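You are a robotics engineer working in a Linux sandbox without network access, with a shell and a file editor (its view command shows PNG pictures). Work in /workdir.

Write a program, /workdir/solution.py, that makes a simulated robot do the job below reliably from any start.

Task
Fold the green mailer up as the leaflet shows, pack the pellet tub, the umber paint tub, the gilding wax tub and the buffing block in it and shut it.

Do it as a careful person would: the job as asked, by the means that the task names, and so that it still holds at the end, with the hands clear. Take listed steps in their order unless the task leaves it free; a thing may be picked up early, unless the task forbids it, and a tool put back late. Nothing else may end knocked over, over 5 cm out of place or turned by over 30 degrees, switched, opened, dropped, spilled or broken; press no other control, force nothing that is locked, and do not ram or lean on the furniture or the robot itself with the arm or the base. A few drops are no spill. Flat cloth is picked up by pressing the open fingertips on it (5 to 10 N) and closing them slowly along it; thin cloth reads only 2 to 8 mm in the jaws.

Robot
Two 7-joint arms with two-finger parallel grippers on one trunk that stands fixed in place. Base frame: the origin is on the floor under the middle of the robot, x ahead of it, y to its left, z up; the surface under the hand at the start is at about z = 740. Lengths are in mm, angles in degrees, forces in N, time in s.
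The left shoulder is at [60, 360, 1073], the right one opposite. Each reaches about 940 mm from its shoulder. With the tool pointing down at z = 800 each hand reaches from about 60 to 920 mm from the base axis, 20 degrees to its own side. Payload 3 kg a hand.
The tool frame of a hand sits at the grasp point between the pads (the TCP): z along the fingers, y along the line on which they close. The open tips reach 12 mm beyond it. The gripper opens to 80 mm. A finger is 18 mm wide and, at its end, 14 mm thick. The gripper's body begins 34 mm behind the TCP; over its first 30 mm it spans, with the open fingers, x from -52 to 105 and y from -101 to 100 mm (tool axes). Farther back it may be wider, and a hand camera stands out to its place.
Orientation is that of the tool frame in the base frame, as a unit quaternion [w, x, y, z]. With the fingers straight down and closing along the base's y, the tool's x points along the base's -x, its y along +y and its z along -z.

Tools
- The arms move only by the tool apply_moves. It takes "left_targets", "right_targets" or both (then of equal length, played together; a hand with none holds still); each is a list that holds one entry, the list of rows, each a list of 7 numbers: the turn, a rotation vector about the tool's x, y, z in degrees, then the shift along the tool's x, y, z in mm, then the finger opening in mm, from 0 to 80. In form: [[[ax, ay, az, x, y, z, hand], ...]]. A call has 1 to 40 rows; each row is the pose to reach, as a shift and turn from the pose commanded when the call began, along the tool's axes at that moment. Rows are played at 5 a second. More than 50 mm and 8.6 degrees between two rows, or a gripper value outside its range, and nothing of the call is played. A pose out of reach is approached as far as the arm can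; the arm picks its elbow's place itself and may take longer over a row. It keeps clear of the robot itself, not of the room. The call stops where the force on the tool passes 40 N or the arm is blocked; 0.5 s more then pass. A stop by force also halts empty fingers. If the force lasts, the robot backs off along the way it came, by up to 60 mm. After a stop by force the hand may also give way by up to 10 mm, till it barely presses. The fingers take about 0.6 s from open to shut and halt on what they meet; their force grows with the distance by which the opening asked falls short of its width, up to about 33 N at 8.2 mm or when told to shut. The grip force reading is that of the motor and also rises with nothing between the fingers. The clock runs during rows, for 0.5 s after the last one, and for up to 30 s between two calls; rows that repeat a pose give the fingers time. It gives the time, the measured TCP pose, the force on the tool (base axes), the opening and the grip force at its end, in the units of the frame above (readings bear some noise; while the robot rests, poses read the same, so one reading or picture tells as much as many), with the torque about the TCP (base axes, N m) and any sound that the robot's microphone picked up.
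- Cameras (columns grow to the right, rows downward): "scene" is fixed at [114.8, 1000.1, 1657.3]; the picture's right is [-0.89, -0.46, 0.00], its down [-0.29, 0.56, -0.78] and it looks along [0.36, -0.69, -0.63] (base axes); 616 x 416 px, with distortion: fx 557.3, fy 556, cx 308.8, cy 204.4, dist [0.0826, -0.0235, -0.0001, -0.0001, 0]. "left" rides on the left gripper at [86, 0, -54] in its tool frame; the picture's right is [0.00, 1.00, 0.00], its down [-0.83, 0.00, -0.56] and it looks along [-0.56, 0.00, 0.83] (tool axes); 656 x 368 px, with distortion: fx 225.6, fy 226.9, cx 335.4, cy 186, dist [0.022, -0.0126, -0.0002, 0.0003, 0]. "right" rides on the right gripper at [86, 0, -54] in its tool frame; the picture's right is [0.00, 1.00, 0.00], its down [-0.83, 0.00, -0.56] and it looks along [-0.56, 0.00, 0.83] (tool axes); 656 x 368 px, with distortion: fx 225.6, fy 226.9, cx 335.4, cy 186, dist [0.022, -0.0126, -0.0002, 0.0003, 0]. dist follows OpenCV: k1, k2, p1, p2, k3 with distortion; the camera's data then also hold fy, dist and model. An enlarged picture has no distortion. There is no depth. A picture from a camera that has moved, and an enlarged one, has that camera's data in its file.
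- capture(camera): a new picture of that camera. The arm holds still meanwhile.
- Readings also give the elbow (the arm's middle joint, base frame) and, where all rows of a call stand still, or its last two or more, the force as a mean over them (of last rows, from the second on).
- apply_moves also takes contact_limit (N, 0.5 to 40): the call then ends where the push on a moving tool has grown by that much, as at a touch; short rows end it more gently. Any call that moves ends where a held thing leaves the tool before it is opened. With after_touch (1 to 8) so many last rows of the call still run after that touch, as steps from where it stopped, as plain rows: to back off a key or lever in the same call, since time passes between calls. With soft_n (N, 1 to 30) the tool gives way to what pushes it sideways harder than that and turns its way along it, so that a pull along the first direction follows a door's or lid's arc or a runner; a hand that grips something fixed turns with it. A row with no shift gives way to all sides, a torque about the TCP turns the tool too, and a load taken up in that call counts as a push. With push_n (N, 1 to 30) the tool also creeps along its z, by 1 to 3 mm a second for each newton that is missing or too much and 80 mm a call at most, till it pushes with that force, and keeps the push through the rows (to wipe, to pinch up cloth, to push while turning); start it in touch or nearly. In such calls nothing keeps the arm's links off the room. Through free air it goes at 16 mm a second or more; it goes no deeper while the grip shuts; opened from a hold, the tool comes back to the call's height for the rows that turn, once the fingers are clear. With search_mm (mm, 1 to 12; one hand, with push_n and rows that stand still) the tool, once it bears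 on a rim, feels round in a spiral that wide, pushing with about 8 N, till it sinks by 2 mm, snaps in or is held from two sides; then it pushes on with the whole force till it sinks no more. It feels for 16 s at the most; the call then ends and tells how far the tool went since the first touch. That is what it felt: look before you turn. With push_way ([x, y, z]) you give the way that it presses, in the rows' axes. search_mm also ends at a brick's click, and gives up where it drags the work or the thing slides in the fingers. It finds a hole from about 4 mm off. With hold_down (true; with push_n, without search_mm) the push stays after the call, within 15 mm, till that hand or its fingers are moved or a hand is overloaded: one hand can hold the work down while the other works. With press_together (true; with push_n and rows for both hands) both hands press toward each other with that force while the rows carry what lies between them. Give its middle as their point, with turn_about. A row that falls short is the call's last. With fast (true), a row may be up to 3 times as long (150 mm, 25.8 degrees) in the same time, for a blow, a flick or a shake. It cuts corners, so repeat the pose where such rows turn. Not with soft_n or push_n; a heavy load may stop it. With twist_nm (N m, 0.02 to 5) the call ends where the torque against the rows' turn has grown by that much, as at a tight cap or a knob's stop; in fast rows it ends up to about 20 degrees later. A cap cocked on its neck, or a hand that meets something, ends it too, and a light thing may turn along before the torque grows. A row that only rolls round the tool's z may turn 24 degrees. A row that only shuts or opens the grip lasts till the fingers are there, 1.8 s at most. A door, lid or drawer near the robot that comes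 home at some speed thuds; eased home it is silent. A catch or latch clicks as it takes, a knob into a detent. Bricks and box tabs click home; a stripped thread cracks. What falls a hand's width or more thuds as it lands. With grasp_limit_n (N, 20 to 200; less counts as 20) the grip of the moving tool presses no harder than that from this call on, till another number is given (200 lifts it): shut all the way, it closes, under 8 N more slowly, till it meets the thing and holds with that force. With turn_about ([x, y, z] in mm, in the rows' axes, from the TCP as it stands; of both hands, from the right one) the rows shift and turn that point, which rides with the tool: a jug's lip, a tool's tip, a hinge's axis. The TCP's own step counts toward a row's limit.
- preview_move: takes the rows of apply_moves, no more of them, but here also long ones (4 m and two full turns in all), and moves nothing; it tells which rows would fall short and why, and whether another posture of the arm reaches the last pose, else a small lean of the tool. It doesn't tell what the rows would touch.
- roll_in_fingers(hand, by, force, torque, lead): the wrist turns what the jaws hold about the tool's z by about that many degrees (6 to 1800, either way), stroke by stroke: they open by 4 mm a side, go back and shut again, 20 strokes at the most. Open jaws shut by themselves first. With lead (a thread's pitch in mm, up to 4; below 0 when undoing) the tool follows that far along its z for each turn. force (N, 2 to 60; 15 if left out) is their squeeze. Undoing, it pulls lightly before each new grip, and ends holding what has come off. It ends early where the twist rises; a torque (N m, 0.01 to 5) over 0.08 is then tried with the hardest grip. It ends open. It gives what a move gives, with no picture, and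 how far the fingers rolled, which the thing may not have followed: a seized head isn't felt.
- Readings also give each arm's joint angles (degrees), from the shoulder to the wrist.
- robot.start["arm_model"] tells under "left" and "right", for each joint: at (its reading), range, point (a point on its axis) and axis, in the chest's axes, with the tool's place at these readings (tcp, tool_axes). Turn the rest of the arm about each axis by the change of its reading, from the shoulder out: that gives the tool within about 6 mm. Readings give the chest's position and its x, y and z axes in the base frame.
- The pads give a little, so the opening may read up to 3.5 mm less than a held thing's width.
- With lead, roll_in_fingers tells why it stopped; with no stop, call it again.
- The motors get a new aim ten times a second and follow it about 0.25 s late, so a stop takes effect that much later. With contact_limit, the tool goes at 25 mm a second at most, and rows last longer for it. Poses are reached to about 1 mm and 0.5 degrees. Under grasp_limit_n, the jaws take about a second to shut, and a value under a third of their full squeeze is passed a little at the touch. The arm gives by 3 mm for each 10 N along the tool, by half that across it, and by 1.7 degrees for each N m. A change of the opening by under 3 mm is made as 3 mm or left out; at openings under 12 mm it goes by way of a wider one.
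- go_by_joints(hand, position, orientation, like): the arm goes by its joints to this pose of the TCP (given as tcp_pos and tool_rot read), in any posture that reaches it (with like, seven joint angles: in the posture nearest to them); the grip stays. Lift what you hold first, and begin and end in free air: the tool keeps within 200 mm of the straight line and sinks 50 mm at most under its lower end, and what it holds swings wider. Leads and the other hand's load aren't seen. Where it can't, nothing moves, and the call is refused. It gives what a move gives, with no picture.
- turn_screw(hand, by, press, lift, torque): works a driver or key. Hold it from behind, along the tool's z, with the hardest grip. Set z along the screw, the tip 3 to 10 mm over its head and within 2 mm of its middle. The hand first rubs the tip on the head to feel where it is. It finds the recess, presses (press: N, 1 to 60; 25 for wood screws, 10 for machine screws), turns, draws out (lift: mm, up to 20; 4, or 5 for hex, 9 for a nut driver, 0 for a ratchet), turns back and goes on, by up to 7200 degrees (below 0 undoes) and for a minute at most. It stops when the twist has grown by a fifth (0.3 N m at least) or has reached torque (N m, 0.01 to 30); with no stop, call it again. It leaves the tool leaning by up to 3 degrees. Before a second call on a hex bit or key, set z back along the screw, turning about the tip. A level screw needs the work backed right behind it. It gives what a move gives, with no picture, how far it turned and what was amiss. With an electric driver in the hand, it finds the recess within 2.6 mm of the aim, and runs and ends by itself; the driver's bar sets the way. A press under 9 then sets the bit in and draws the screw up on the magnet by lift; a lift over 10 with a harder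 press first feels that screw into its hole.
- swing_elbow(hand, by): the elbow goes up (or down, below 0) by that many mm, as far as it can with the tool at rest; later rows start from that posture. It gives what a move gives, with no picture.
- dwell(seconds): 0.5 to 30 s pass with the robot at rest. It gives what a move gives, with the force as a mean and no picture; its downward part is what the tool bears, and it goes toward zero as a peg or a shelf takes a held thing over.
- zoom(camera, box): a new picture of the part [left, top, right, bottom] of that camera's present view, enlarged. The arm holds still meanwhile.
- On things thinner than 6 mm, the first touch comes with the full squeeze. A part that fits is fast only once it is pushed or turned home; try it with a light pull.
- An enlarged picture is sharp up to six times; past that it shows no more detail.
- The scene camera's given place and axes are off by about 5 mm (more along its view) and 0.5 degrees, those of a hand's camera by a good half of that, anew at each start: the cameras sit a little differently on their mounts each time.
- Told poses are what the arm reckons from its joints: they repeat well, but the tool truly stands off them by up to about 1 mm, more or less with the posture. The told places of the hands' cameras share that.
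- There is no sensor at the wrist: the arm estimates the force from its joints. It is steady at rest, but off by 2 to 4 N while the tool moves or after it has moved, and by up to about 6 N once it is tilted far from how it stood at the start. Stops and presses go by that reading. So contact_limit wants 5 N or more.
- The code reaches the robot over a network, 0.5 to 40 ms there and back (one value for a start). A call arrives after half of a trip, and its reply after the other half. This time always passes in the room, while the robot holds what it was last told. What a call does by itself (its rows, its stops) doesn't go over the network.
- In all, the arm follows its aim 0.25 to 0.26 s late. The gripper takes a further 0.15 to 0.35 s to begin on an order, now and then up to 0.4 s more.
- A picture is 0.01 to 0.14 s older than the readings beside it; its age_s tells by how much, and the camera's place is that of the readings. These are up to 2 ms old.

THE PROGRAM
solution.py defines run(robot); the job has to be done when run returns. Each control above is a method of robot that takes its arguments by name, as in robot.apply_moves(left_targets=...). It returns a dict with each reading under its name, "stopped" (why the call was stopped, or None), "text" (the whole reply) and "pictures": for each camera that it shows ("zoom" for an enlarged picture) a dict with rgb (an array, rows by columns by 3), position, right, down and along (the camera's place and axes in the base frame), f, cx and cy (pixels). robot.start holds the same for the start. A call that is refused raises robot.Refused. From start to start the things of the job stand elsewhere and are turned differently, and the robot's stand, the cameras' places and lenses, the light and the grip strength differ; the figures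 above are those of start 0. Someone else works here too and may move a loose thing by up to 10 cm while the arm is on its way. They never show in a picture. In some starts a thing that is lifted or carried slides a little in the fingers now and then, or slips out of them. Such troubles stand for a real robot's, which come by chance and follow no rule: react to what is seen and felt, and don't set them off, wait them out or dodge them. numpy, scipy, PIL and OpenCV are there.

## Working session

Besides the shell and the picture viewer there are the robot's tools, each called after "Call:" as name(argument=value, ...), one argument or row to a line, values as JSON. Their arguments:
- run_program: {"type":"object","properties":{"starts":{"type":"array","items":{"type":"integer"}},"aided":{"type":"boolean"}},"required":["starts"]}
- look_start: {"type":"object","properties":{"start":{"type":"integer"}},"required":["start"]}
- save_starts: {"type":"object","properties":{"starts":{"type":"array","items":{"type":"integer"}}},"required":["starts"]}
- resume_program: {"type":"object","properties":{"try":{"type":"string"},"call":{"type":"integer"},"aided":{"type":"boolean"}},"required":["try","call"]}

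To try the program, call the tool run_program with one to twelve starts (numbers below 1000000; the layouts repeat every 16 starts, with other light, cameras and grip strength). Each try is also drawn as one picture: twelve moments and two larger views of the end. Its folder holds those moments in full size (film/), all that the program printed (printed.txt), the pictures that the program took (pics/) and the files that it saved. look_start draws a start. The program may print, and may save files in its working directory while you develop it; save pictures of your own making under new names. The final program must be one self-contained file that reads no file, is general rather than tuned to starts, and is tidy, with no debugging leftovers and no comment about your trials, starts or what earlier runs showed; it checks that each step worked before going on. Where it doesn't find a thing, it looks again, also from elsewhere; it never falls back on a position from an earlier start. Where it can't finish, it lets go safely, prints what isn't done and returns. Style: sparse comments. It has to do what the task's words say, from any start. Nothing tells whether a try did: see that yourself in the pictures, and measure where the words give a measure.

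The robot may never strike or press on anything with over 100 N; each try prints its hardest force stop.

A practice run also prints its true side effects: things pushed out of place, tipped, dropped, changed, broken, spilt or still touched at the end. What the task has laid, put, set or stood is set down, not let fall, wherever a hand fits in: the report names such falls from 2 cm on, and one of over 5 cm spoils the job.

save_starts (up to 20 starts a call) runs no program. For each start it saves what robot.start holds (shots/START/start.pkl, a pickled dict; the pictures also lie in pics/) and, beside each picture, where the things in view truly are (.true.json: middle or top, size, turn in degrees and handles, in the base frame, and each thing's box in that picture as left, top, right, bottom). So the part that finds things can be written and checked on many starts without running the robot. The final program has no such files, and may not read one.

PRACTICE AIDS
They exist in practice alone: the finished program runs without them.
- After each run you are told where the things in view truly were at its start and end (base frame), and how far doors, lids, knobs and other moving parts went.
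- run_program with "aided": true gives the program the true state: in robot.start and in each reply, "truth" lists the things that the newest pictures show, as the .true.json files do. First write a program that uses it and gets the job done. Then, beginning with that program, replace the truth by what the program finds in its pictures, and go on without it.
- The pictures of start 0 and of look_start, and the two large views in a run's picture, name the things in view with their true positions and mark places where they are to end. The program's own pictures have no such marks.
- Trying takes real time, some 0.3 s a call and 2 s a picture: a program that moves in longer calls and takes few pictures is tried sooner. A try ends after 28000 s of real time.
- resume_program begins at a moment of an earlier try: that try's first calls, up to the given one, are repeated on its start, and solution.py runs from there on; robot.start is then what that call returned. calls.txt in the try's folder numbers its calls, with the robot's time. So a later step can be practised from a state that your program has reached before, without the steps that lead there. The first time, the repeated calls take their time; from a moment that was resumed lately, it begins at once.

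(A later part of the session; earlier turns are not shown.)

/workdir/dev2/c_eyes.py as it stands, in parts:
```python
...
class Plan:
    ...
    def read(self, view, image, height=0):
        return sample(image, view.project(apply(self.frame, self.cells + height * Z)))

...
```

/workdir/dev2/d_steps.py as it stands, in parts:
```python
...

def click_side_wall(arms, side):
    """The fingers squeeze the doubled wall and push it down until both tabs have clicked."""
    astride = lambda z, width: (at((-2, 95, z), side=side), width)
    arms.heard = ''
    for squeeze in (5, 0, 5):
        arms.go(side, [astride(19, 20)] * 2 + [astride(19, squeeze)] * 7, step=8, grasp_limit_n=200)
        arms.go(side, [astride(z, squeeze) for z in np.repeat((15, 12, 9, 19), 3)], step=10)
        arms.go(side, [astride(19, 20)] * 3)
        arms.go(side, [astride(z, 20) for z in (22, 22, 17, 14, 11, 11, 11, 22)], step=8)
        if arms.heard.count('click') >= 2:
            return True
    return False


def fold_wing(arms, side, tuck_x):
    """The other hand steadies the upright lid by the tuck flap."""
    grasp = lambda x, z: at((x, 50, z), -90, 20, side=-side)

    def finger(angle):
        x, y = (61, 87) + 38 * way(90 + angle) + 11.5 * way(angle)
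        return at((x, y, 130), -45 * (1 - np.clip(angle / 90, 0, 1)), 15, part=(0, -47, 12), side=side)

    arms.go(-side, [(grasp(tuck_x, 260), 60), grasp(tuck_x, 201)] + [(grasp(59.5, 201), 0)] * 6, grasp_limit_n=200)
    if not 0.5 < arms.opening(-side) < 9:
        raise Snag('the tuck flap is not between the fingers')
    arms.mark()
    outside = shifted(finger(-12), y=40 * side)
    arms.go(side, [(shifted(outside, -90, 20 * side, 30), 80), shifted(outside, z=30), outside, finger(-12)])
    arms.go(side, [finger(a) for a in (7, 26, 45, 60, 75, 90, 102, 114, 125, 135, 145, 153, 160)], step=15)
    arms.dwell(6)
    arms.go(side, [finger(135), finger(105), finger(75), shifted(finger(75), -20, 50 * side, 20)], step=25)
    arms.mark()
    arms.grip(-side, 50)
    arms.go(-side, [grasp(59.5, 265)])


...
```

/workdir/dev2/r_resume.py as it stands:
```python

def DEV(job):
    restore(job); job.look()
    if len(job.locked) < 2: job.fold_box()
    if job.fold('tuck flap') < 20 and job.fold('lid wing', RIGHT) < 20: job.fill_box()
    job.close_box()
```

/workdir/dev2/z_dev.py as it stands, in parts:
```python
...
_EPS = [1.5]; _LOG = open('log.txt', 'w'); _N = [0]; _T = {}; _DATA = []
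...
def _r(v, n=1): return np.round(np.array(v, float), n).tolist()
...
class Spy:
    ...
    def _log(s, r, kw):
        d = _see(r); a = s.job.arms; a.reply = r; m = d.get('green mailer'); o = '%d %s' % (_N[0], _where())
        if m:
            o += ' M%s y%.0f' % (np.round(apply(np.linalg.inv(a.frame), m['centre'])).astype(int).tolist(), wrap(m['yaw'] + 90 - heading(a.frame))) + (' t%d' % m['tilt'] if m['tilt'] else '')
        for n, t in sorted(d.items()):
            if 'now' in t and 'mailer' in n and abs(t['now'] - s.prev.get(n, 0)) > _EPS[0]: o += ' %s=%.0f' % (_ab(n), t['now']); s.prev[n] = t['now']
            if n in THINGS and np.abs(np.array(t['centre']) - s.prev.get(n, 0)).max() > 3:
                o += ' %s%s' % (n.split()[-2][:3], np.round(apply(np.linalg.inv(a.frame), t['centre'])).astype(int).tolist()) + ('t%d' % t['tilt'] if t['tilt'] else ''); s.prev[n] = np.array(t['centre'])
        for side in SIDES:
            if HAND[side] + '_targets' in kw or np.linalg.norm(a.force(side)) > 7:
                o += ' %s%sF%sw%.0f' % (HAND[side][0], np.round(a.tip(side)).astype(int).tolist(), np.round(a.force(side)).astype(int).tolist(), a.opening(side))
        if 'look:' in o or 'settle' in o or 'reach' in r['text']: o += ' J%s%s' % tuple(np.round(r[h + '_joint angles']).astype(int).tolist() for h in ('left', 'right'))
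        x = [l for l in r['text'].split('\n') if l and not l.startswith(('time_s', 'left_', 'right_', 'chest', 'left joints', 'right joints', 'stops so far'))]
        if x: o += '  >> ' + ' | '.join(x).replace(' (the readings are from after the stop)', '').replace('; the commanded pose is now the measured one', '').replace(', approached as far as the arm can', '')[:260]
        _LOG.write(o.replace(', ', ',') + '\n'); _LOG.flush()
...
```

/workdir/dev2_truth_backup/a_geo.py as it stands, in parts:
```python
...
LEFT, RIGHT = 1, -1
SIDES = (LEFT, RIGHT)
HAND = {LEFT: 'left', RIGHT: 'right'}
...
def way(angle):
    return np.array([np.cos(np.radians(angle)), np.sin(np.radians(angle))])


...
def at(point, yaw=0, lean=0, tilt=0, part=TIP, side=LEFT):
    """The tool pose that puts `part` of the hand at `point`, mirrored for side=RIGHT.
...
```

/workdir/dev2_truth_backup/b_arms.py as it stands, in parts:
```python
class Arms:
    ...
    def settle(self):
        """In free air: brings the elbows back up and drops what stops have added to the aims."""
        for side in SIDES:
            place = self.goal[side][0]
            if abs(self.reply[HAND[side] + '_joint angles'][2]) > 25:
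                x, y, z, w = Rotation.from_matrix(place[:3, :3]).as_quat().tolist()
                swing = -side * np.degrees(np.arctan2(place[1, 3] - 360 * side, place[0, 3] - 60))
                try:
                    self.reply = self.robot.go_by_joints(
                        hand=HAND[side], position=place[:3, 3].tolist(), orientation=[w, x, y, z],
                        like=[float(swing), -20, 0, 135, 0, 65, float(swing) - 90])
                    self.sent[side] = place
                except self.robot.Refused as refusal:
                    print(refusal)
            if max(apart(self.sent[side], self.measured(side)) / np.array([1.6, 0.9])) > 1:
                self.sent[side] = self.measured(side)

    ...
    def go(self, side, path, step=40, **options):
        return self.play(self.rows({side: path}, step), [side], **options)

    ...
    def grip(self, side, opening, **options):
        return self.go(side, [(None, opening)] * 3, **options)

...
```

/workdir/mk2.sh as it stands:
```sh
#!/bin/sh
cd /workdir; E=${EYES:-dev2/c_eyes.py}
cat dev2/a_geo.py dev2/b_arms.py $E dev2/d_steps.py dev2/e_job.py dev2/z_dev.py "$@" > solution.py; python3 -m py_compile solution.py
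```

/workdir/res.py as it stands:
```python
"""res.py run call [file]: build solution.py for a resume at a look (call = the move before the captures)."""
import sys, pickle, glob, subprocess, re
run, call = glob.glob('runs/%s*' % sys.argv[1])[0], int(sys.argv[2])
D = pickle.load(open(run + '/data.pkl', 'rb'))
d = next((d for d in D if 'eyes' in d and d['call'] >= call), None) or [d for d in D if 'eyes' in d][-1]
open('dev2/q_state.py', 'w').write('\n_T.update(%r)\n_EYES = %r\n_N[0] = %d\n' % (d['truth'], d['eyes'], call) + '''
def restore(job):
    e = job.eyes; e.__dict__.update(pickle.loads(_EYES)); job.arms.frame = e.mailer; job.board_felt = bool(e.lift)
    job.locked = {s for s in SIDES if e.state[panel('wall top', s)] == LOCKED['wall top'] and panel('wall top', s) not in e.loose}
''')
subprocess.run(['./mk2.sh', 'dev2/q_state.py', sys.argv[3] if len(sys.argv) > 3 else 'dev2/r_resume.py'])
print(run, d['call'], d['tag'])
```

```bash
cd /workdir && cut -c1-170 $(ls -d runs/* | tail -1)/log.txt
```

```text
130 DEV:1482 M[1,-4,1] y2 buf[181,-224,11] wax[-85,-323,11] LBE=71 LFE=70 RBE=90 RFE=90 RIW=65 ROW=89 RWT=96 pel[168,325,15] pai[81,-362,10]t20 l[-1,91,62]F[0,-2,10]w49 r
131 DEV:1482 M[2,-3,1] y2 LBE=70 LFE=69 RIW=110 ROW=90 RWT=70 l[-1,92,62]F[1,0,10]w49 r[-2,-98,23]F[-4,-4,6]w9
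132 DEV:1482 M[2,-3,1] y2 l[-1,92,62]F[2,-1,11]w49 r[-2,-98,23]F[-1,-1,3]w9
133 DEV:1482 M[2,-3,1] y2 RWT=70 l[-1,92,62]F[1,-1,11]w49 r[-2,-97,18]F[0,0,0]w14
134 DEV:1482 M[2,-3,1] y2 RIW=109 l[-1,92,62]F[2,-1,10]w49 r[-1,-96,17]F[-3,-1,12]w14
135 DEV:1482 M[2,-2,1] y2 LBE=70 LFE=70 RWT=71 l[-1,92,62]F[0,-1,9]w49 r[-1,-97,17]F[-3,-5,14]w9
136 DEV:1482 M[2,-2,1] y2 RIW=105 RWT=75 l[-1,92,62]F[0,-1,9]w49 r[-1,-97,16]F[-4,-5,18]w9
137 DEV:1482 M[2,-2,2] y2 RIW=102 ROW=90 RWT=77 l[-1,92,62]F[1,-1,10]w49 r[-1,-97,16]F[-2,1,2]w14
138 DEV:1482 M[1,-2,2] y2 RWT=78 l[-1,92,62]F[1,-1,9]w49 r[-1,-97,16]F[-2,0,1]w9
139 DEV:1482 M[1,-2,2] y1 t1 LFE=71 l[-1,93,62]F[0,1,10]w49 r[-2,-97,18]F[0,-4,1]w9
140 DEV:1482 M[1,-2,1] y1 RIW=101 l[-1,92,62]F[2,0,10]w49 r[-2,-96,18]F[-2,-1,1]w20
```

```bash
cd /workdir && cat > dev2/x1.py <<'E'

def DEV(job):
    restore(job); a = job.arms; _EPS[0] = 0.6; side = RIGHT
    astride = lambda z, width: (at((-2, 95, z), side=side), width)
    for z, w in ((19, 20), (21, 0), (21, 14), (12, 14), (10, 14), (8, 14), (6, 14), (4.5, 14), (19, 14), (19, 24)):
        a.go(side, [astride(z, w)] * 5, step=8, grasp_limit_n=200)
E
python3 res.py 071_start0 129 dev2/x1.py
```

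```text
runs/071_start0 131 look
```

Call:
resume_program(
  try="073_start0",
  call=156,
  aided=true,
)

```text
start 0: the program ran to its end; ended at 338 s after 10 calls; force stops 0; side effects: kit box left front ear is still touched; kit box left back ear is still touched; kit box right inner is still touched; picture: runs/075_start0/film.png
truly, at the start (base frame, mm): green mailer middle [536.0, 149.0, 750.0], turned -90.0 degrees; pellet tub middle [684.0, 474.0, 764.0], turned 68.0 degrees; green mailer inside top [540.0, 149.0, 752.0], turned -90.0 degrees; umber paint tub middle [603.0, -212.0, 759.0], turned -1.0 degrees; gilding wax tub middle [470.0, -182.0, 760.0], turned -73.0 degrees; buffing block middle [701.0, -74.0, 760.0], turned -158.0 degrees; green mailer right inner wall middle [537.0, -43.0, 750.0], turned to -0.0 degrees (shut 90.0, open 0.0); green mailer right wall top middle [537.0, -11.0, 750.0], turned to -0.0 degrees (shut 90.0, open 0.0); green mailer left front ear middle [449.0, 270.0, 750.0], turned to -0.0 degrees (shut 90.0, open 0.0); green mailer right outer wall middle [536.0, 21.0, 750.0], turned to 0.0 degrees (shut 90.0, open 0.0); green mailer left outer wall middle [535.0, 276.0, 750.0], turned to 0.0 degrees (shut 90.0, open 0.0); green mailer left wall top middle [535.0, 309.0, 750.0], turned to -0.0 degrees (shut 90.0, open 0.0); green mailer front wall middle [448.0, 148.0, 750.0], turned to 0.0 degrees (shut 90.0, open 0.0); green mailer left inner wall middle [535.0, 341.0, 750.0], turned to -0.0 degrees (shut 90.0, open 0.0); green mailer right back ear middle [623.0, 28.0, 750.0], turned to 0.0 degrees (shut 90.0, open 0.0); green mailer right front ear middle [450.0, 27.0, 750.0], turned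 to -0.0 degrees (shut 90.0, open 0.0)
truly, at the end (base frame, mm): green mailer middle [520.0, 145.0, 751.0], turned -88.0 degrees; pellet tub middle [684.0, 474.0, 764.0], turned 68.0 degrees; green mailer inside top [524.0, 145.0, 752.0], turned -88.0 degrees; umber paint tub middle [603.0, -213.0, 758.0], turned -1.0 degrees; gilding wax tub middle [437.0, -175.0, 760.0], turned -73.0 degrees; buffing block middle [702.0, -74.0, 760.0], turned -158.0 degrees; green mailer right outer wall middle [523.0, 46.0, 780.0], turned to 89.0 degrees (shut 90.0, open 0.0); green mailer right inner wall middle [522.0, 58.0, 783.0], turned to 96.4 degrees (shut 90.0, open 0.0); green mailer right front ear middle [490.0, 49.0, 778.0], turned to 89.5 degrees (shut 90.0, open 0.0); green mailer right wall top middle [523.0, 49.0, 810.0], turned to 72.2 degrees (shut 90.0, open 0.0); green mailer right back ear middle [555.0, 51.0, 779.0], turned to 89.5 degrees (shut 90.0, open 0.0); green mailer left front ear middle [483.0, 248.0, 778.0], turned to 68.8 degrees (shut 90.0, open 0.0); green mailer left back ear middle [552.0, 250.0, 778.0], turned to 68.9 degrees (shut 90.0, open 0.0); green mailer left outer wall middle [517.0, 272.0, 751.0], turned to 0.5 degrees (shut 90.0, open 0.0); green mailer left lid wing middle [576.0, 255.0, 867.0], turned to -0.3 degrees (shut 90.0, open 0.0); green mailer left inner wall middle [515.0, 336.0, 751.0], turned to 0.0 degrees (shut 90.0, open 0.0)
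truly, parts that move: green mailer right inner wall turns from 90 (shut) to 0 (open) degrees: -0 at the start, -0 to 109.6 on the way, 96.4 at the end; green mailer right wall top turns from 90 (shut) to 0 (open) degrees: -0 at the start, -0 to 98.3 on the way, 72.2 at the end; green mailer left front ear turns from 90 (shut) to 0 (open) degrees: -0 at the start, -0 to 84.9 on the way, 68.8 at the end; green mailer right outer wall turns from 90 (shut) to 0 (open) degrees: 0 at the start, 0 to 90.4 on the way, 89 at the end; green mailer left outer wall turns from 90 (shut) to 0 (open) degrees: 0 at the start, 0 to 0.5 on the way, 0.5 at the end; green mailer left wall top turns from 90 (shut) to 0 (open) degrees: -0 at the start, -0 to -0 on the way, -0 at the end; green mailer front wall turns from 90 (shut) to 0 (open) degrees: 0 at the start, 0 to 90.5 on the way, 90.5 at the end; green mailer left inner wall turns from 90 (shut) to 0 (open) degrees: -0 at the start, -0 to -0 on the way, 0 at the end
DONE
```

```bash
cd /workdir && cut -c1-170 $(ls -d runs/* | tail -1)/log.txt
```

```text
130 DEV:1482 M[1,-4,1] y2 buf[181,-224,11] wax[-85,-323,11] FW=90 LBE=71 LFE=70 RBE=90 RFE=90 RIW=65 ROW=89 RWT=96 pel[168,325,15] pai[81,-362,10]t20 l[-1,91,62]F[0,-2,10
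131 DEV:1482 M[2,-3,1] y2 LBE=70 LFE=69 RIW=110 ROW=90 RWT=70 l[-1,92,62]F[1,0,10]w49 r[-2,-98,23]F[-4,-4,6]w9
132 DEV:1482 M[2,-3,1] y2 RWT=70 l[-1,92,62]F[2,-1,11]w49 r[-1,-98,23]F[0,1,0]w14
133 DEV:1482 M[2,-3,1] y2 RIW=102 ROW=89 RWT=72 l[-1,92,62]F[2,-1,10]w49 r[-1,-96,17]F[-3,-2,14]w15
134 DEV:1482 M[2,-3,1] y2 l[-1,92,62]F[2,-1,10]w49 r[-1,-96,17]F[-6,-4,17]w15
135 DEV:1482 M[2,-3,1] y2 l[-1,92,62]F[2,-1,10]w49 r[-1,-96,17]F[-3,-5,21]w15
136 DEV:1482 M[2,-3,1] y2 l[-1,92,62]F[2,-1,10]w49 r[-1,-96,17]F[-6,-4,25]w15
137 DEV:1482 M[2,-3,1] y2 l[-1,92,62]F[2,-1,10]w49 r[-1,-96,17]F[-6,-7,30]w15
138 DEV:1482 M[1,-3,2] y2 LBE=69 l[-1,92,62]F[2,-1,10]w49 r[-2,-96,18]F[1,1,1]w15
139 DEV:1482 M[1,-3,2] y2 RIW=96 l[-1,92,62]F[2,-1,10]w49 r[-2,-97,18]F[1,0,2]w24
```

```bash
cd /workdir; cat > dev2/x1.py <<'E'

def DEV(job):
    restore(job); a = job.arms; _EPS[0] = 0.6; side = RIGHT
    astride = lambda z, width: (at((-2, 95, z), side=side), width)
    for z, w in ((19, 20), (21, 0), (21, 16), (12, 16), (12, 5), (9, 5), (7, 5), (5, 5), (19, 5), (19, 24)):
        a.go(side, [astride(z, w)] * 5, step=8, grasp_limit_n=200)
E
python3 res.py 071_start0 129 dev2/x1.py
```

```text
runs/071_start0 131 look
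```

Call:
resume_program(
  try="073_start0",
  call=156,
  aided=true,
)

```text
start 0: the program ran to its end; ended at 339 s after 10 calls; force stops 0; side effects: kit box left front ear is still touched; kit box left back ear is still touched; kit box right inner is still touched; picture: runs/076_start0/film.png
truly, at the start (base frame, mm): green mailer middle [536.0, 149.0, 750.0], turned -90.0 degrees; pellet tub middle [684.0, 474.0, 764.0], turned 68.0 degrees; green mailer inside top [540.0, 149.0, 752.0], turned -90.0 degrees; umber paint tub middle [603.0, -212.0, 759.0], turned -1.0 degrees; gilding wax tub middle [470.0, -182.0, 760.0], turned -73.0 degrees; buffing block middle [701.0, -74.0, 760.0], turned -158.0 degrees; green mailer right inner wall middle [537.0, -43.0, 750.0], turned to -0.0 degrees (shut 90.0, open 0.0); green mailer right wall top middle [537.0, -11.0, 750.0], turned to -0.0 degrees (shut 90.0, open 0.0); green mailer left front ear middle [449.0, 270.0, 750.0], turned to -0.0 degrees (shut 90.0, open 0.0); green mailer right outer wall middle [536.0, 21.0, 750.0], turned to 0.0 degrees (shut 90.0, open 0.0); green mailer left outer wall middle [535.0, 276.0, 750.0], turned to 0.0 degrees (shut 90.0, open 0.0); green mailer left wall top middle [535.0, 309.0, 750.0], turned to -0.0 degrees (shut 90.0, open 0.0); green mailer front wall middle [448.0, 148.0, 750.0], turned to 0.0 degrees (shut 90.0, open 0.0); green mailer left inner wall middle [535.0, 341.0, 750.0], turned to -0.0 degrees (shut 90.0, open 0.0); green mailer right back ear middle [623.0, 28.0, 750.0], turned to 0.0 degrees (shut 90.0, open 0.0); green mailer right front ear middle [450.0, 27.0, 750.0], turned to -0.0 degrees (shut 90.0, open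 0.0)
truly, at the end (base frame, mm): green mailer middle [520.0, 146.0, 750.0], turned -89.0 degrees; pellet tub middle [684.0, 474.0, 764.0], turned 68.0 degrees; green mailer inside top [524.0, 146.0, 752.0], turned -89.0 degrees; umber paint tub middle [603.0, -213.0, 758.0], turned -1.0 degrees; gilding wax tub middle [437.0, -175.0, 760.0], turned -73.0 degrees; buffing block middle [702.0, -74.0, 760.0], turned -158.0 degrees; green mailer right outer wall middle [523.0, 47.0, 780.0], turned to 89.1 degrees (shut 90.0, open 0.0); green mailer right inner wall middle [523.0, 59.0, 783.0], turned to 98.3 degrees (shut 90.0, open 0.0); green mailer right front ear middle [490.0, 50.0, 778.0], turned to 89.5 degrees (shut 90.0, open 0.0); green mailer right wall top middle [523.0, 50.0, 810.0], turned to 70.3 degrees (shut 90.0, open 0.0); green mailer right back ear middle [555.0, 52.0, 778.0], turned to 89.5 degrees (shut 90.0, open 0.0); green mailer left front ear middle [484.0, 249.0, 778.0], turned to 69.8 degrees (shut 90.0, open 0.0); green mailer left back ear middle [552.0, 250.0, 778.0], turned to 70.5 degrees (shut 90.0, open 0.0); green mailer left outer wall middle [517.0, 273.0, 751.0], turned to 0.3 degrees (shut 90.0, open 0.0); green mailer left lid wing middle [576.0, 256.0, 867.0], turned to -0.3 degrees (shut 90.0, open 0.0); green mailer left inner wall middle [516.0, 337.0, 751.0], turned to 0.0 degrees (shut 90.0, open 0.0)
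truly, parts that move: green mailer right inner wall turns from 90 (shut) to 0 (open) degrees: -0 at the start, -0 to 111.3 on the way, 98.3 at the end; green mailer right wall top turns from 90 (shut) to 0 (open) degrees: -0 at the start, -0 to 98.3 on the way, 70.3 at the end; green mailer left front ear turns from 90 (shut) to 0 (open) degrees: -0 at the start, -0 to 84.9 on the way, 69.8 at the end; green mailer right outer wall turns from 90 (shut) to 0 (open) degrees: 0 at the start, 0 to 90.4 on the way, 89.1 at the end; green mailer left outer wall turns from 90 (shut) to 0 (open) degrees: 0 at the start, 0 to 0.5 on the way, 0.3 at the end; green mailer left wall top turns from 90 (shut) to 0 (open) degrees: -0 at the start, -0 to -0 on the way, -0 at the end; green mailer front wall turns from 90 (shut) to 0 (open) degrees: 0 at the start, 0 to 90.5 on the way, 90.5 at the end; green mailer left inner wall turns from 90 (shut) to 0 (open) degrees: -0 at the start, -0 to -0 on the way, 0 at the end
DONE
```

```bash
cd /workdir && cut -c1-170 $(ls -d runs/* | tail -1)/log.txt
```

```text
130 DEV:1482 M[1,-4,1] y2 buf[181,-224,11] wax[-85,-323,11] FW=90 LBE=71 LFE=70 RBE=90 RFE=90 RIW=65 ROW=89 RWT=96 pel[168,325,15] pai[81,-362,10]t20 l[-1,91,62]F[0,-2,10
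131 DEV:1482 M[2,-3,1] y2 LBE=69 LFE=68 RIW=110 ROW=90 RWT=70 l[-1,92,62]F[0,0,10]w49 r[-2,-99,23]F[-4,-6,5]w9
132 DEV:1482 M[1,-3,1] y2 RIW=109 l[-1,92,62]F[0,0,10]w49 r[-1,-98,23]F[-1,1,0]w16
133 DEV:1482 M[2,-3,1] y2 RIW=103 ROW=90 RWT=71 l[-1,92,62]F[1,-1,9]w49 r[-2,-97,17]F[-3,-3,12]w14
134 DEV:1482 M[2,-3,1] y2 l[-1,92,62]F[1,-1,9]w49 r[-2,-97,17]F[-3,-3,12]w13
135 DEV:1482 M[2,-3,1] y2 RIW=104 l[-1,92,62]F[2,-1,9]w49 r[-2,-97,17]F[-6,-6,19]w13
136 DEV:1482 M[2,-3,1] y2 l[-1,92,62]F[2,0,8]w49 r[-2,-97,17]F[-9,-7,23]w13
137 DEV:1482 M[2,-3,1] y2 RIW=105 RWT=70 l[-1,92,62]F[2,0,8]w49 r[-2,-97,17]F[-10,-9,27]w13
138 DEV:1482 M[1,-2,2] y1 LBE=70 LFE=70 RIW=111 ROW=90 RWT=69 l[-1,93,62]F[2,1,9]w49 r[-2,-97,17]F[0,-2,1]w9
139 DEV:1482 M[1,-2,1] y1 RIW=98 ROW=89 RWT=70 l[-1,93,62]F[2,0,9]w49 r[-2,-96,19]F[1,0,1]w24
```

```bash
cd /workdir && python3 - <<'E'
s = open('dev2/z_dev.py').read()
s = s.replace("""        for side in SIDES:
            if HAND[side] + '_targets' in kw""", """        for h in ('left', 'right'):
            q = [_T.get('green mailer %s %s' % (h, n), {}).get('now', 0) for n in ('outer wall', 'wall top', 'inner wall')]
            if sum(q) > 240 and ('click' in o or 'DEV' in o): c = np.cumsum(q); o += ' TAB%s' % _r((98, 1.5) + 58.2 * way(180 - c[0]) * (-1, 1) * (1, 1) + 6.8 * way(c[1]) + 59.5 * way(c[2]), 2)
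        for side in SIDES:
            if HAND[side] + '_targets' in kw""")
s = s.replace("58.2 * way(180 - c[0]) * (-1, 1) * (1, 1)", "58.2 * way(c[0])")
s = s.replace("""o += ' %s%sF%sw%.0f' % (""", """o += (' %s%sF%sw%.0f' if _EPS[0] > 1 else ' %s%sF%sw%.1f') % (""")
open('dev2/z_dev.py', 'w').write(s)
E
cat > dev2/x1.py <<'E'

def DEV(job):
    restore(job); a = job.arms; _EPS[0] = 0.9; side = RIGHT
    astride = lambda z, width: (at((-2, 95, z), side=side), width)
    for z, w in ((19, 20), (21, 0), (21, 14), (21, 9.6), (16, 9.6), (13, 9.6), (10, 9.6), (7, 9.6), (5, 9.6), (21, 9.6), (21, 14), (21, 8), (13, 8), (10, 8), (7, 8), (5, 8), (21, 8)):
        a.go(side, [astride(z, w)] * 5, step=8, grasp_limit_n=200)
        if 'click' in a.heard: break
E
python3 res.py 071_start0 129 dev2/x1.py
```

```text
runs/071_start0 131 look
```

Call:
resume_program(
  try="073_start0",
  call=156,
  aided=true,
)

```text
start 0: the program ran to its end; ended at 344 s after 13 calls; force stops 0; side effects: kit box left front ear is still touched; kit box left back ear is still touched; kit box right side is still touched; kit box right inner is still touched; picture: runs/077_start0/film.png
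truly, at the start (base frame, mm): green mailer middle [536.0, 149.0, 750.0], turned -90.0 degrees; pellet tub middle [684.0, 474.0, 764.0], turned 68.0 degrees; green mailer inside top [540.0, 149.0, 752.0], turned -90.0 degrees; umber paint tub middle [603.0, -212.0, 759.0], turned -1.0 degrees; gilding wax tub middle [470.0, -182.0, 760.0], turned -73.0 degrees; buffing block middle [701.0, -74.0, 760.0], turned -158.0 degrees; green mailer right inner wall middle [537.0, -43.0, 750.0], turned to -0.0 degrees (shut 90.0, open 0.0); green mailer right wall top middle [537.0, -11.0, 750.0], turned to -0.0 degrees (shut 90.0, open 0.0); green mailer left front ear middle [449.0, 270.0, 750.0], turned to -0.0 degrees (shut 90.0, open 0.0); green mailer right outer wall middle [536.0, 21.0, 750.0], turned to 0.0 degrees (shut 90.0, open 0.0); green mailer left outer wall middle [535.0, 276.0, 750.0], turned to 0.0 degrees (shut 90.0, open 0.0); green mailer left wall top middle [535.0, 309.0, 750.0], turned to -0.0 degrees (shut 90.0, open 0.0); green mailer front wall middle [448.0, 148.0, 750.0], turned to 0.0 degrees (shut 90.0, open 0.0); green mailer left inner wall middle [535.0, 341.0, 750.0], turned to -0.0 degrees (shut 90.0, open 0.0); green mailer right back ear middle [623.0, 28.0, 750.0], turned to 0.0 degrees (shut 90.0, open 0.0); green mailer right front ear middle [450.0, 27.0, 750.0], turned to -0.0 degrees (shut 90.0, open 0.0)
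truly, at the end (base frame, mm): green mailer middle [520.0, 146.0, 750.0], turned -89.0 degrees; pellet tub middle [684.0, 474.0, 764.0], turned 68.0 degrees; green mailer inside top [524.0, 146.0, 752.0], turned -89.0 degrees; umber paint tub middle [603.0, -213.0, 758.0], turned -1.0 degrees; gilding wax tub middle [437.0, -175.0, 760.0], turned -73.0 degrees; buffing block middle [702.0, -74.0, 760.0], turned -158.0 degrees; green mailer right outer wall middle [522.0, 48.0, 780.0], turned to 90.4 degrees (shut 90.0, open 0.0); green mailer right inner wall middle [522.0, 54.0, 781.0], turned to 100.9 degrees (shut 90.0, open 0.0); green mailer right front ear middle [490.0, 50.0, 778.0], turned to 90.0 degrees (shut 90.0, open 0.0); green mailer right wall top middle [522.0, 51.0, 809.0], turned to 79.5 degrees (shut 90.0, open 0.0); green mailer right back ear middle [555.0, 52.0, 778.0], turned to 90.0 degrees (shut 90.0, open 0.0); green mailer left back ear middle [551.0, 250.0, 778.0], turned to 70.3 degrees (shut 90.0, open 0.0); green mailer left front ear middle [483.0, 248.0, 778.0], turned to 71.1 degrees (shut 90.0, open 0.0); green mailer left outer wall middle [517.0, 273.0, 751.0], turned to 0.8 degrees (shut 90.0, open 0.0); green mailer left lid wing middle [576.0, 255.0, 867.0], turned to -0.3 degrees (shut 90.0, open 0.0); green mailer left inner wall middle [515.0, 337.0, 752.0], turned to 0.0 degrees (shut 90.0, open 0.0)
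truly, parts that move: green mailer right inner wall turns from 90 (shut) to 0 (open) degrees: -0 at the start, -0 to 110.1 on the way, 100.9 at the end; green mailer right wall top turns from 90 (shut) to 0 (open) degrees: -0 at the start, -0 to 98.3 on the way, 79.5 at the end; green mailer left front ear turns from 90 (shut) to 0 (open) degrees: -0 at the start, -0 to 84.9 on the way, 71.1 at the end; green mailer right outer wall turns from 90 (shut) to 0 (open) degrees: 0 at the start, 0 to 90.4 on the way, 90.4 at the end; green mailer left outer wall turns from 90 (shut) to 0 (open) degrees: 0 at the start, 0 to 0.8 on the way, 0.8 at the end; green mailer left wall top turns from 90 (shut) to 0 (open) degrees: -0 at the start, -0 to -0 on the way, -0 at the end; green mailer front wall turns from 90 (shut) to 0 (open) degrees: 0 at the start, 0 to 90.5 on the way, 90.5 at the end; green mailer left inner wall turns from 90 (shut) to 0 (open) degrees: -0 at the start, -0 to -0 on the way, 0 at the end
DONE
```

```bash
cd /workdir && sed 's/ l\[[^ ]*//' $(ls -d runs/* | tail -1)/log.txt | cut -c1-170
```

```text
130 DEV:1485 M[1,-4,1] y2 buf[181,-224,11] wax[-85,-323,11] FW=90 LBE=71 LFE=70 RBE=90 RFE=90 RIW=65 ROW=89 RWT=96 pel[168,325,15] pai[81,-362,10]t20 TAB[71.8,3.19] r[-3,
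131 DEV:1485 M[1,-3,1] y2 LBE=70 LFE=69 RIW=110 ROW=90 RWT=70 TAB[91.71,2.49] r[-2,-98,23]F[-4,-3,6]w9.2
132 DEV:1485 M[1,-3,1] y2 RIW=109 TAB[89.97,2.62] r[-2,-98,23]F[-1,0,0]w14.3
133 DEV:1485 M[1,-3,1] y2 TAB[90.28,2.61] r[-2,-98,22]F[-1,0,1]w15.3
134 DEV:1485 M[1,-3,1] y2 TAB[90.29,2.63] r[-1,-98,17]F[-1,-3,5]w10.5
135 DEV:1485 M[1,-3,1] y2 RWT=69 TAB[90.19,2.63] r[-1,-98,17]F[-5,-6,12]w10.7
136 DEV:1485 M[1,-3,1] y2 TAB[90.18,2.59] r[-1,-97,17]F[-7,-7,18]w10.9
137 DEV:1485 M[1,-3,1] y2 TAB[90.08,2.59] r[-1,-97,17]F[-8,-8,24]w10.9
138 DEV:1485 M[1,-3,1] y2 TAB[90.08,2.58] r[-1,-97,17]F[-10,-10,29]w11.1
139 DEV:1485 M[0,-3,3] y1 t1 TAB[90.08,2.63] r[-2,-97,20]F[-1,-2,1]w10.5
140 DEV:1485 M[0,-3,3] y1 t1 LBE=69 RIW=104 RWT=71 TAB[86.1,2.82] r[-3,-97,20]F[-1,2,0]w13.2
141 DEV:1485 M[0,-3,2] y1 t1 LBE=70 LFE=71 RIW=110 TAB[91.71,2.53] r[-2,-98,20]F[0,-1,1]w9.4
142 DEV:1485 M[1,-2,1] y1 RIW=101 RWT=80 TAB[91.73,1.4] r[-2,-97,16]F[-2,-4,9]w9.7  >> heard: click,click
```

```bash
cd /workdir; python3 - <<'E'
s = open('dev2/d_steps.py').read()
a = s.index('def click_side_wall'); b = s.index('def fold_wing')
s = s[:a] + '''def click_side_wall(arms, side):
    """A hard squeeze brings the tabs over their slots; under a light one the palm can push them home."""
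    astride = lambda z, width: (at((-2, 95, z), side=side), width)
    arms.heard = ''
    for squeeze, depth in ((8, 7), (7.3, 5.5), (8, 5.5), (6, 5.5)):
        arms.go(side, [astride(19, 20)] * 2 + [astride(21, 0)] * 6, step=8, grasp_limit_n=200)
        arms.go(side, [astride(21, 14)] * 5)
        arms.go(side, [astride(21, squeeze)] * 5)
        arms.go(side, [astride(z, squeeze) for z in np.repeat((13, 10, depth, 17), 3)], step=12)
        arms.grip(side, 20)
        if arms.heard.count('click') >= 2:
            return True
    return False


''' + s[b:]
open('dev2/d_steps.py', 'w').write(s)
E
cat > dev2/x1.py <<'E'

def DEV(job):
    restore(job); a = job.arms; _EPS[0] = 0.9
    print(click_side_wall(a, RIGHT))
E
grep -n EYE runs/071_start12/log.txt | sed -n 7,9p | cut -c1-60; python3 res.py 071_start12 113 dev2/x1.py
```

```text
87:98 EYE True 0.93 at[533.4,176.6,1.4] err[0.4,-0.4,0.4] BW
103:115 EYE True 0.92 at[535.4,178.5,1.5] err[1.4,-0.5,-0.5]
106:118 EYE True 0.87 at[536.3,179.5,0.9] err[1.3,1.5,-0.1] 
runs/071_start12 115 look
```

Call:
resume_program(
  try="071_start12",
  call=123,
  aided=true,
)

```text
start 12: the program ran to its end; ended at 303 s after 5 calls; force stops 0; side effects: kit box left front ear is still touched; kit box left back ear is still touched; picture: runs/078_start12/film.png
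truly, at the start (base frame, mm): green mailer middle [618.0, 157.0, 750.0], turned -70.0 degrees; pellet tub middle [680.0, 459.0, 764.0], turned -163.0 degrees; green mailer inside top [622.0, 159.0, 752.0], turned -70.0 degrees; umber paint tub middle [536.0, -227.0, 753.0], turned -175.0 degrees; gilding wax tub middle [739.0, -98.0, 760.0], turned -108.0 degrees; buffing block middle [718.0, -163.0, 760.0], turned -170.0 degrees; dial thermometer middle [738.0, -355.0, 801.0], turned -90.0 degrees; filling funnel middle [738.0, -450.0, 808.0], turned -90.0 degrees; green mailer left front ear middle [495.0, 242.0, 750.0], turned to -0.0 degrees (shut 90.0, open 0.0); green mailer left wall top middle [564.0, 308.0, 750.0], turned to -0.0 degrees (shut 90.0, open 0.0); green mailer left inner wall middle [553.0, 338.0, 750.0], turned to -0.0 degrees (shut 90.0, open 0.0); green mailer left outer wall middle [575.0, 277.0, 750.0], turned to 0.0 degrees (shut 90.0, open 0.0); green mailer right inner wall middle [683.0, -23.0, 750.0], turned to -0.0 degrees (shut 90.0, open 0.0); green mailer front wall middle [535.0, 127.0, 750.0], turned to 0.0 degrees (shut 90.0, open 0.0); green mailer right wall top middle [672.0, 7.0, 750.0], turned to -0.0 degrees (shut 90.0, open 0.0); green mailer right front ear middle [577.0, 14.0, 750.0], turned to -0.0 degrees (shut 90.0, open 0.0)
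truly, at the end (base frame, mm): green mailer middle [536.0, 175.0, 750.0], turned -88.0 degrees; pellet tub middle [680.0, 459.0, 764.0], turned -163.0 degrees; green mailer inside top [540.0, 175.0, 752.0], turned -88.0 degrees; umber paint tub middle [536.0, -227.0, 753.0], turned -175.0 degrees; gilding wax tub middle [739.0, -98.0, 760.0], turned -108.0 degrees; buffing block middle [718.0, -163.0, 760.0], turned -170.0 degrees; green mailer right outer wall middle [539.0, 76.0, 780.0], turned to 89.6 degrees (shut 90.0, open 0.0); green mailer right inner wall middle [539.0, 84.0, 781.0], turned to 100.0 degrees (shut 90.0, open 0.0); green mailer right front ear middle [505.0, 79.0, 780.0], turned to 89.5 degrees (shut 90.0, open 0.0); green mailer right wall top middle [539.0, 80.0, 809.0], turned to 79.2 degrees (shut 90.0, open 0.0); green mailer right back ear middle [574.0, 81.0, 780.0], turned to 89.5 degrees (shut 90.0, open 0.0); green mailer left back ear middle [570.0, 282.0, 780.0], turned to 65.7 degrees (shut 90.0, open 0.0); green mailer left front ear middle [497.0, 279.0, 779.0], turned to 67.3 degrees (shut 90.0, open 0.0); green mailer left outer wall middle [532.0, 302.0, 751.0], turned to 0.2 degrees (shut 90.0, open 0.0); green mailer left wall top middle [531.0, 335.0, 751.0], turned to -0.0 degrees (shut 90.0, open 0.0); green mailer left lid wing middle [601.0, 285.0, 867.0], turned to 0.9 degrees (shut 90.0, open 0.0)
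truly, parts that move: green mailer left front ear turns from 90 (shut) to 0 (open) degrees: -0 at the start, -0 to 136.9 on the way, 67.3 at the end; green mailer left wall top turns from 90 (shut) to 0 (open) degrees: -0 at the start, -0 to -0 on the way, -0 at the end; green mailer left inner wall turns from 90 (shut) to 0 (open) degrees: -0 at the start, -0 to -0 on the way, -0 at the end; green mailer left outer wall turns from 90 (shut) to 0 (open) degrees: 0 at the start, 0 to 1.4 on the way, 0.2 at the end; green mailer right inner wall turns from 90 (shut) to 0 (open) degrees: -0 at the start, -0 to 109.8 on the way, 100 at the end; green mailer front wall turns from 90 (shut) to 0 (open) degrees: 0 at the start, 0 to 127.8 on the way, 84.9 at the end; green mailer right wall top turns from 90 (shut) to 0 (open) degrees: -0 at the start, -0.1 to 87.8 on the way, 79.2 at the end; green mailer right front ear turns from 90 (shut) to 0 (open) degrees: -0 at the start, -0 to 138.8 on the way, 89.5 at the end
True
DONE
```

```bash
cd /workdir && sed 's/ l\[[^ ]*//' $(ls -d runs/* | tail -1)/log.txt | cut -c1-170
```

```text
114 click_side_wall:888 M[3,-3,1] y1 buf[176,-344,11] wax[199,-279,11] LBE=66 LFE=68 RBE=90 RFE=90 RIW=110 ROW=90 RWT=70 pel[153,279,15] pai[-7,-404,4] TAB[91.59,2.45] r[
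115 click_side_wall:889 M[3,-3,1] y1 RWT=70 TAB[90.18,2.63] r[-2,-98,21]F[0,-2,1]w14.0
116 click_side_wall:890 M[3,-3,2] y1 TAB[91.6,2.5] r[-2,-98,21]F[0,-4,1]w9.4
117 click_side_wall:891 M[3,-2,1] y1 RIW=100 RWT=80 TAB[91.72,1.35] r[0,-97,18]F[3,-3,6]w9.4  >> heard: click,click
118 click_side_wall:892 M[3,-2,1] y1 TAB[90.49,1.53] r[-1,-97,18]F[1,-2,2]w20.3
```

```bash
cd /workdir && python3 - <<'E'
s = open('dev2/b_arms.py').read()
s = s.replace("""                except self.robot.Refused as refusal:
                    print(refusal)
""", """                except self.robot.Refused:
                    pass
""")
open('dev2/b_arms.py', 'w').write(s)
E
./mk2.sh; cat > sm.sh <<'E'
#!/bin/sh
# summary of runs: printed text, stops, eye errors
for r in "$@"; do for d in /workdir/runs/$r*; do echo "== $d"; cat $d/printed.txt; grep -E "stopped|heard|reach" $d/log.txt | grep -v "push.*grown\|touch" | sed 's/ J\[.*\]  >>/ >>/; s/the force on the tool passed its limit/F/' | awk '{h=$1" "$2; sub(/.*>>/,""); print h, $0}' | cut -c1-130; done; done
E
chmod +x sm.sh
```

```text
(no output)
```

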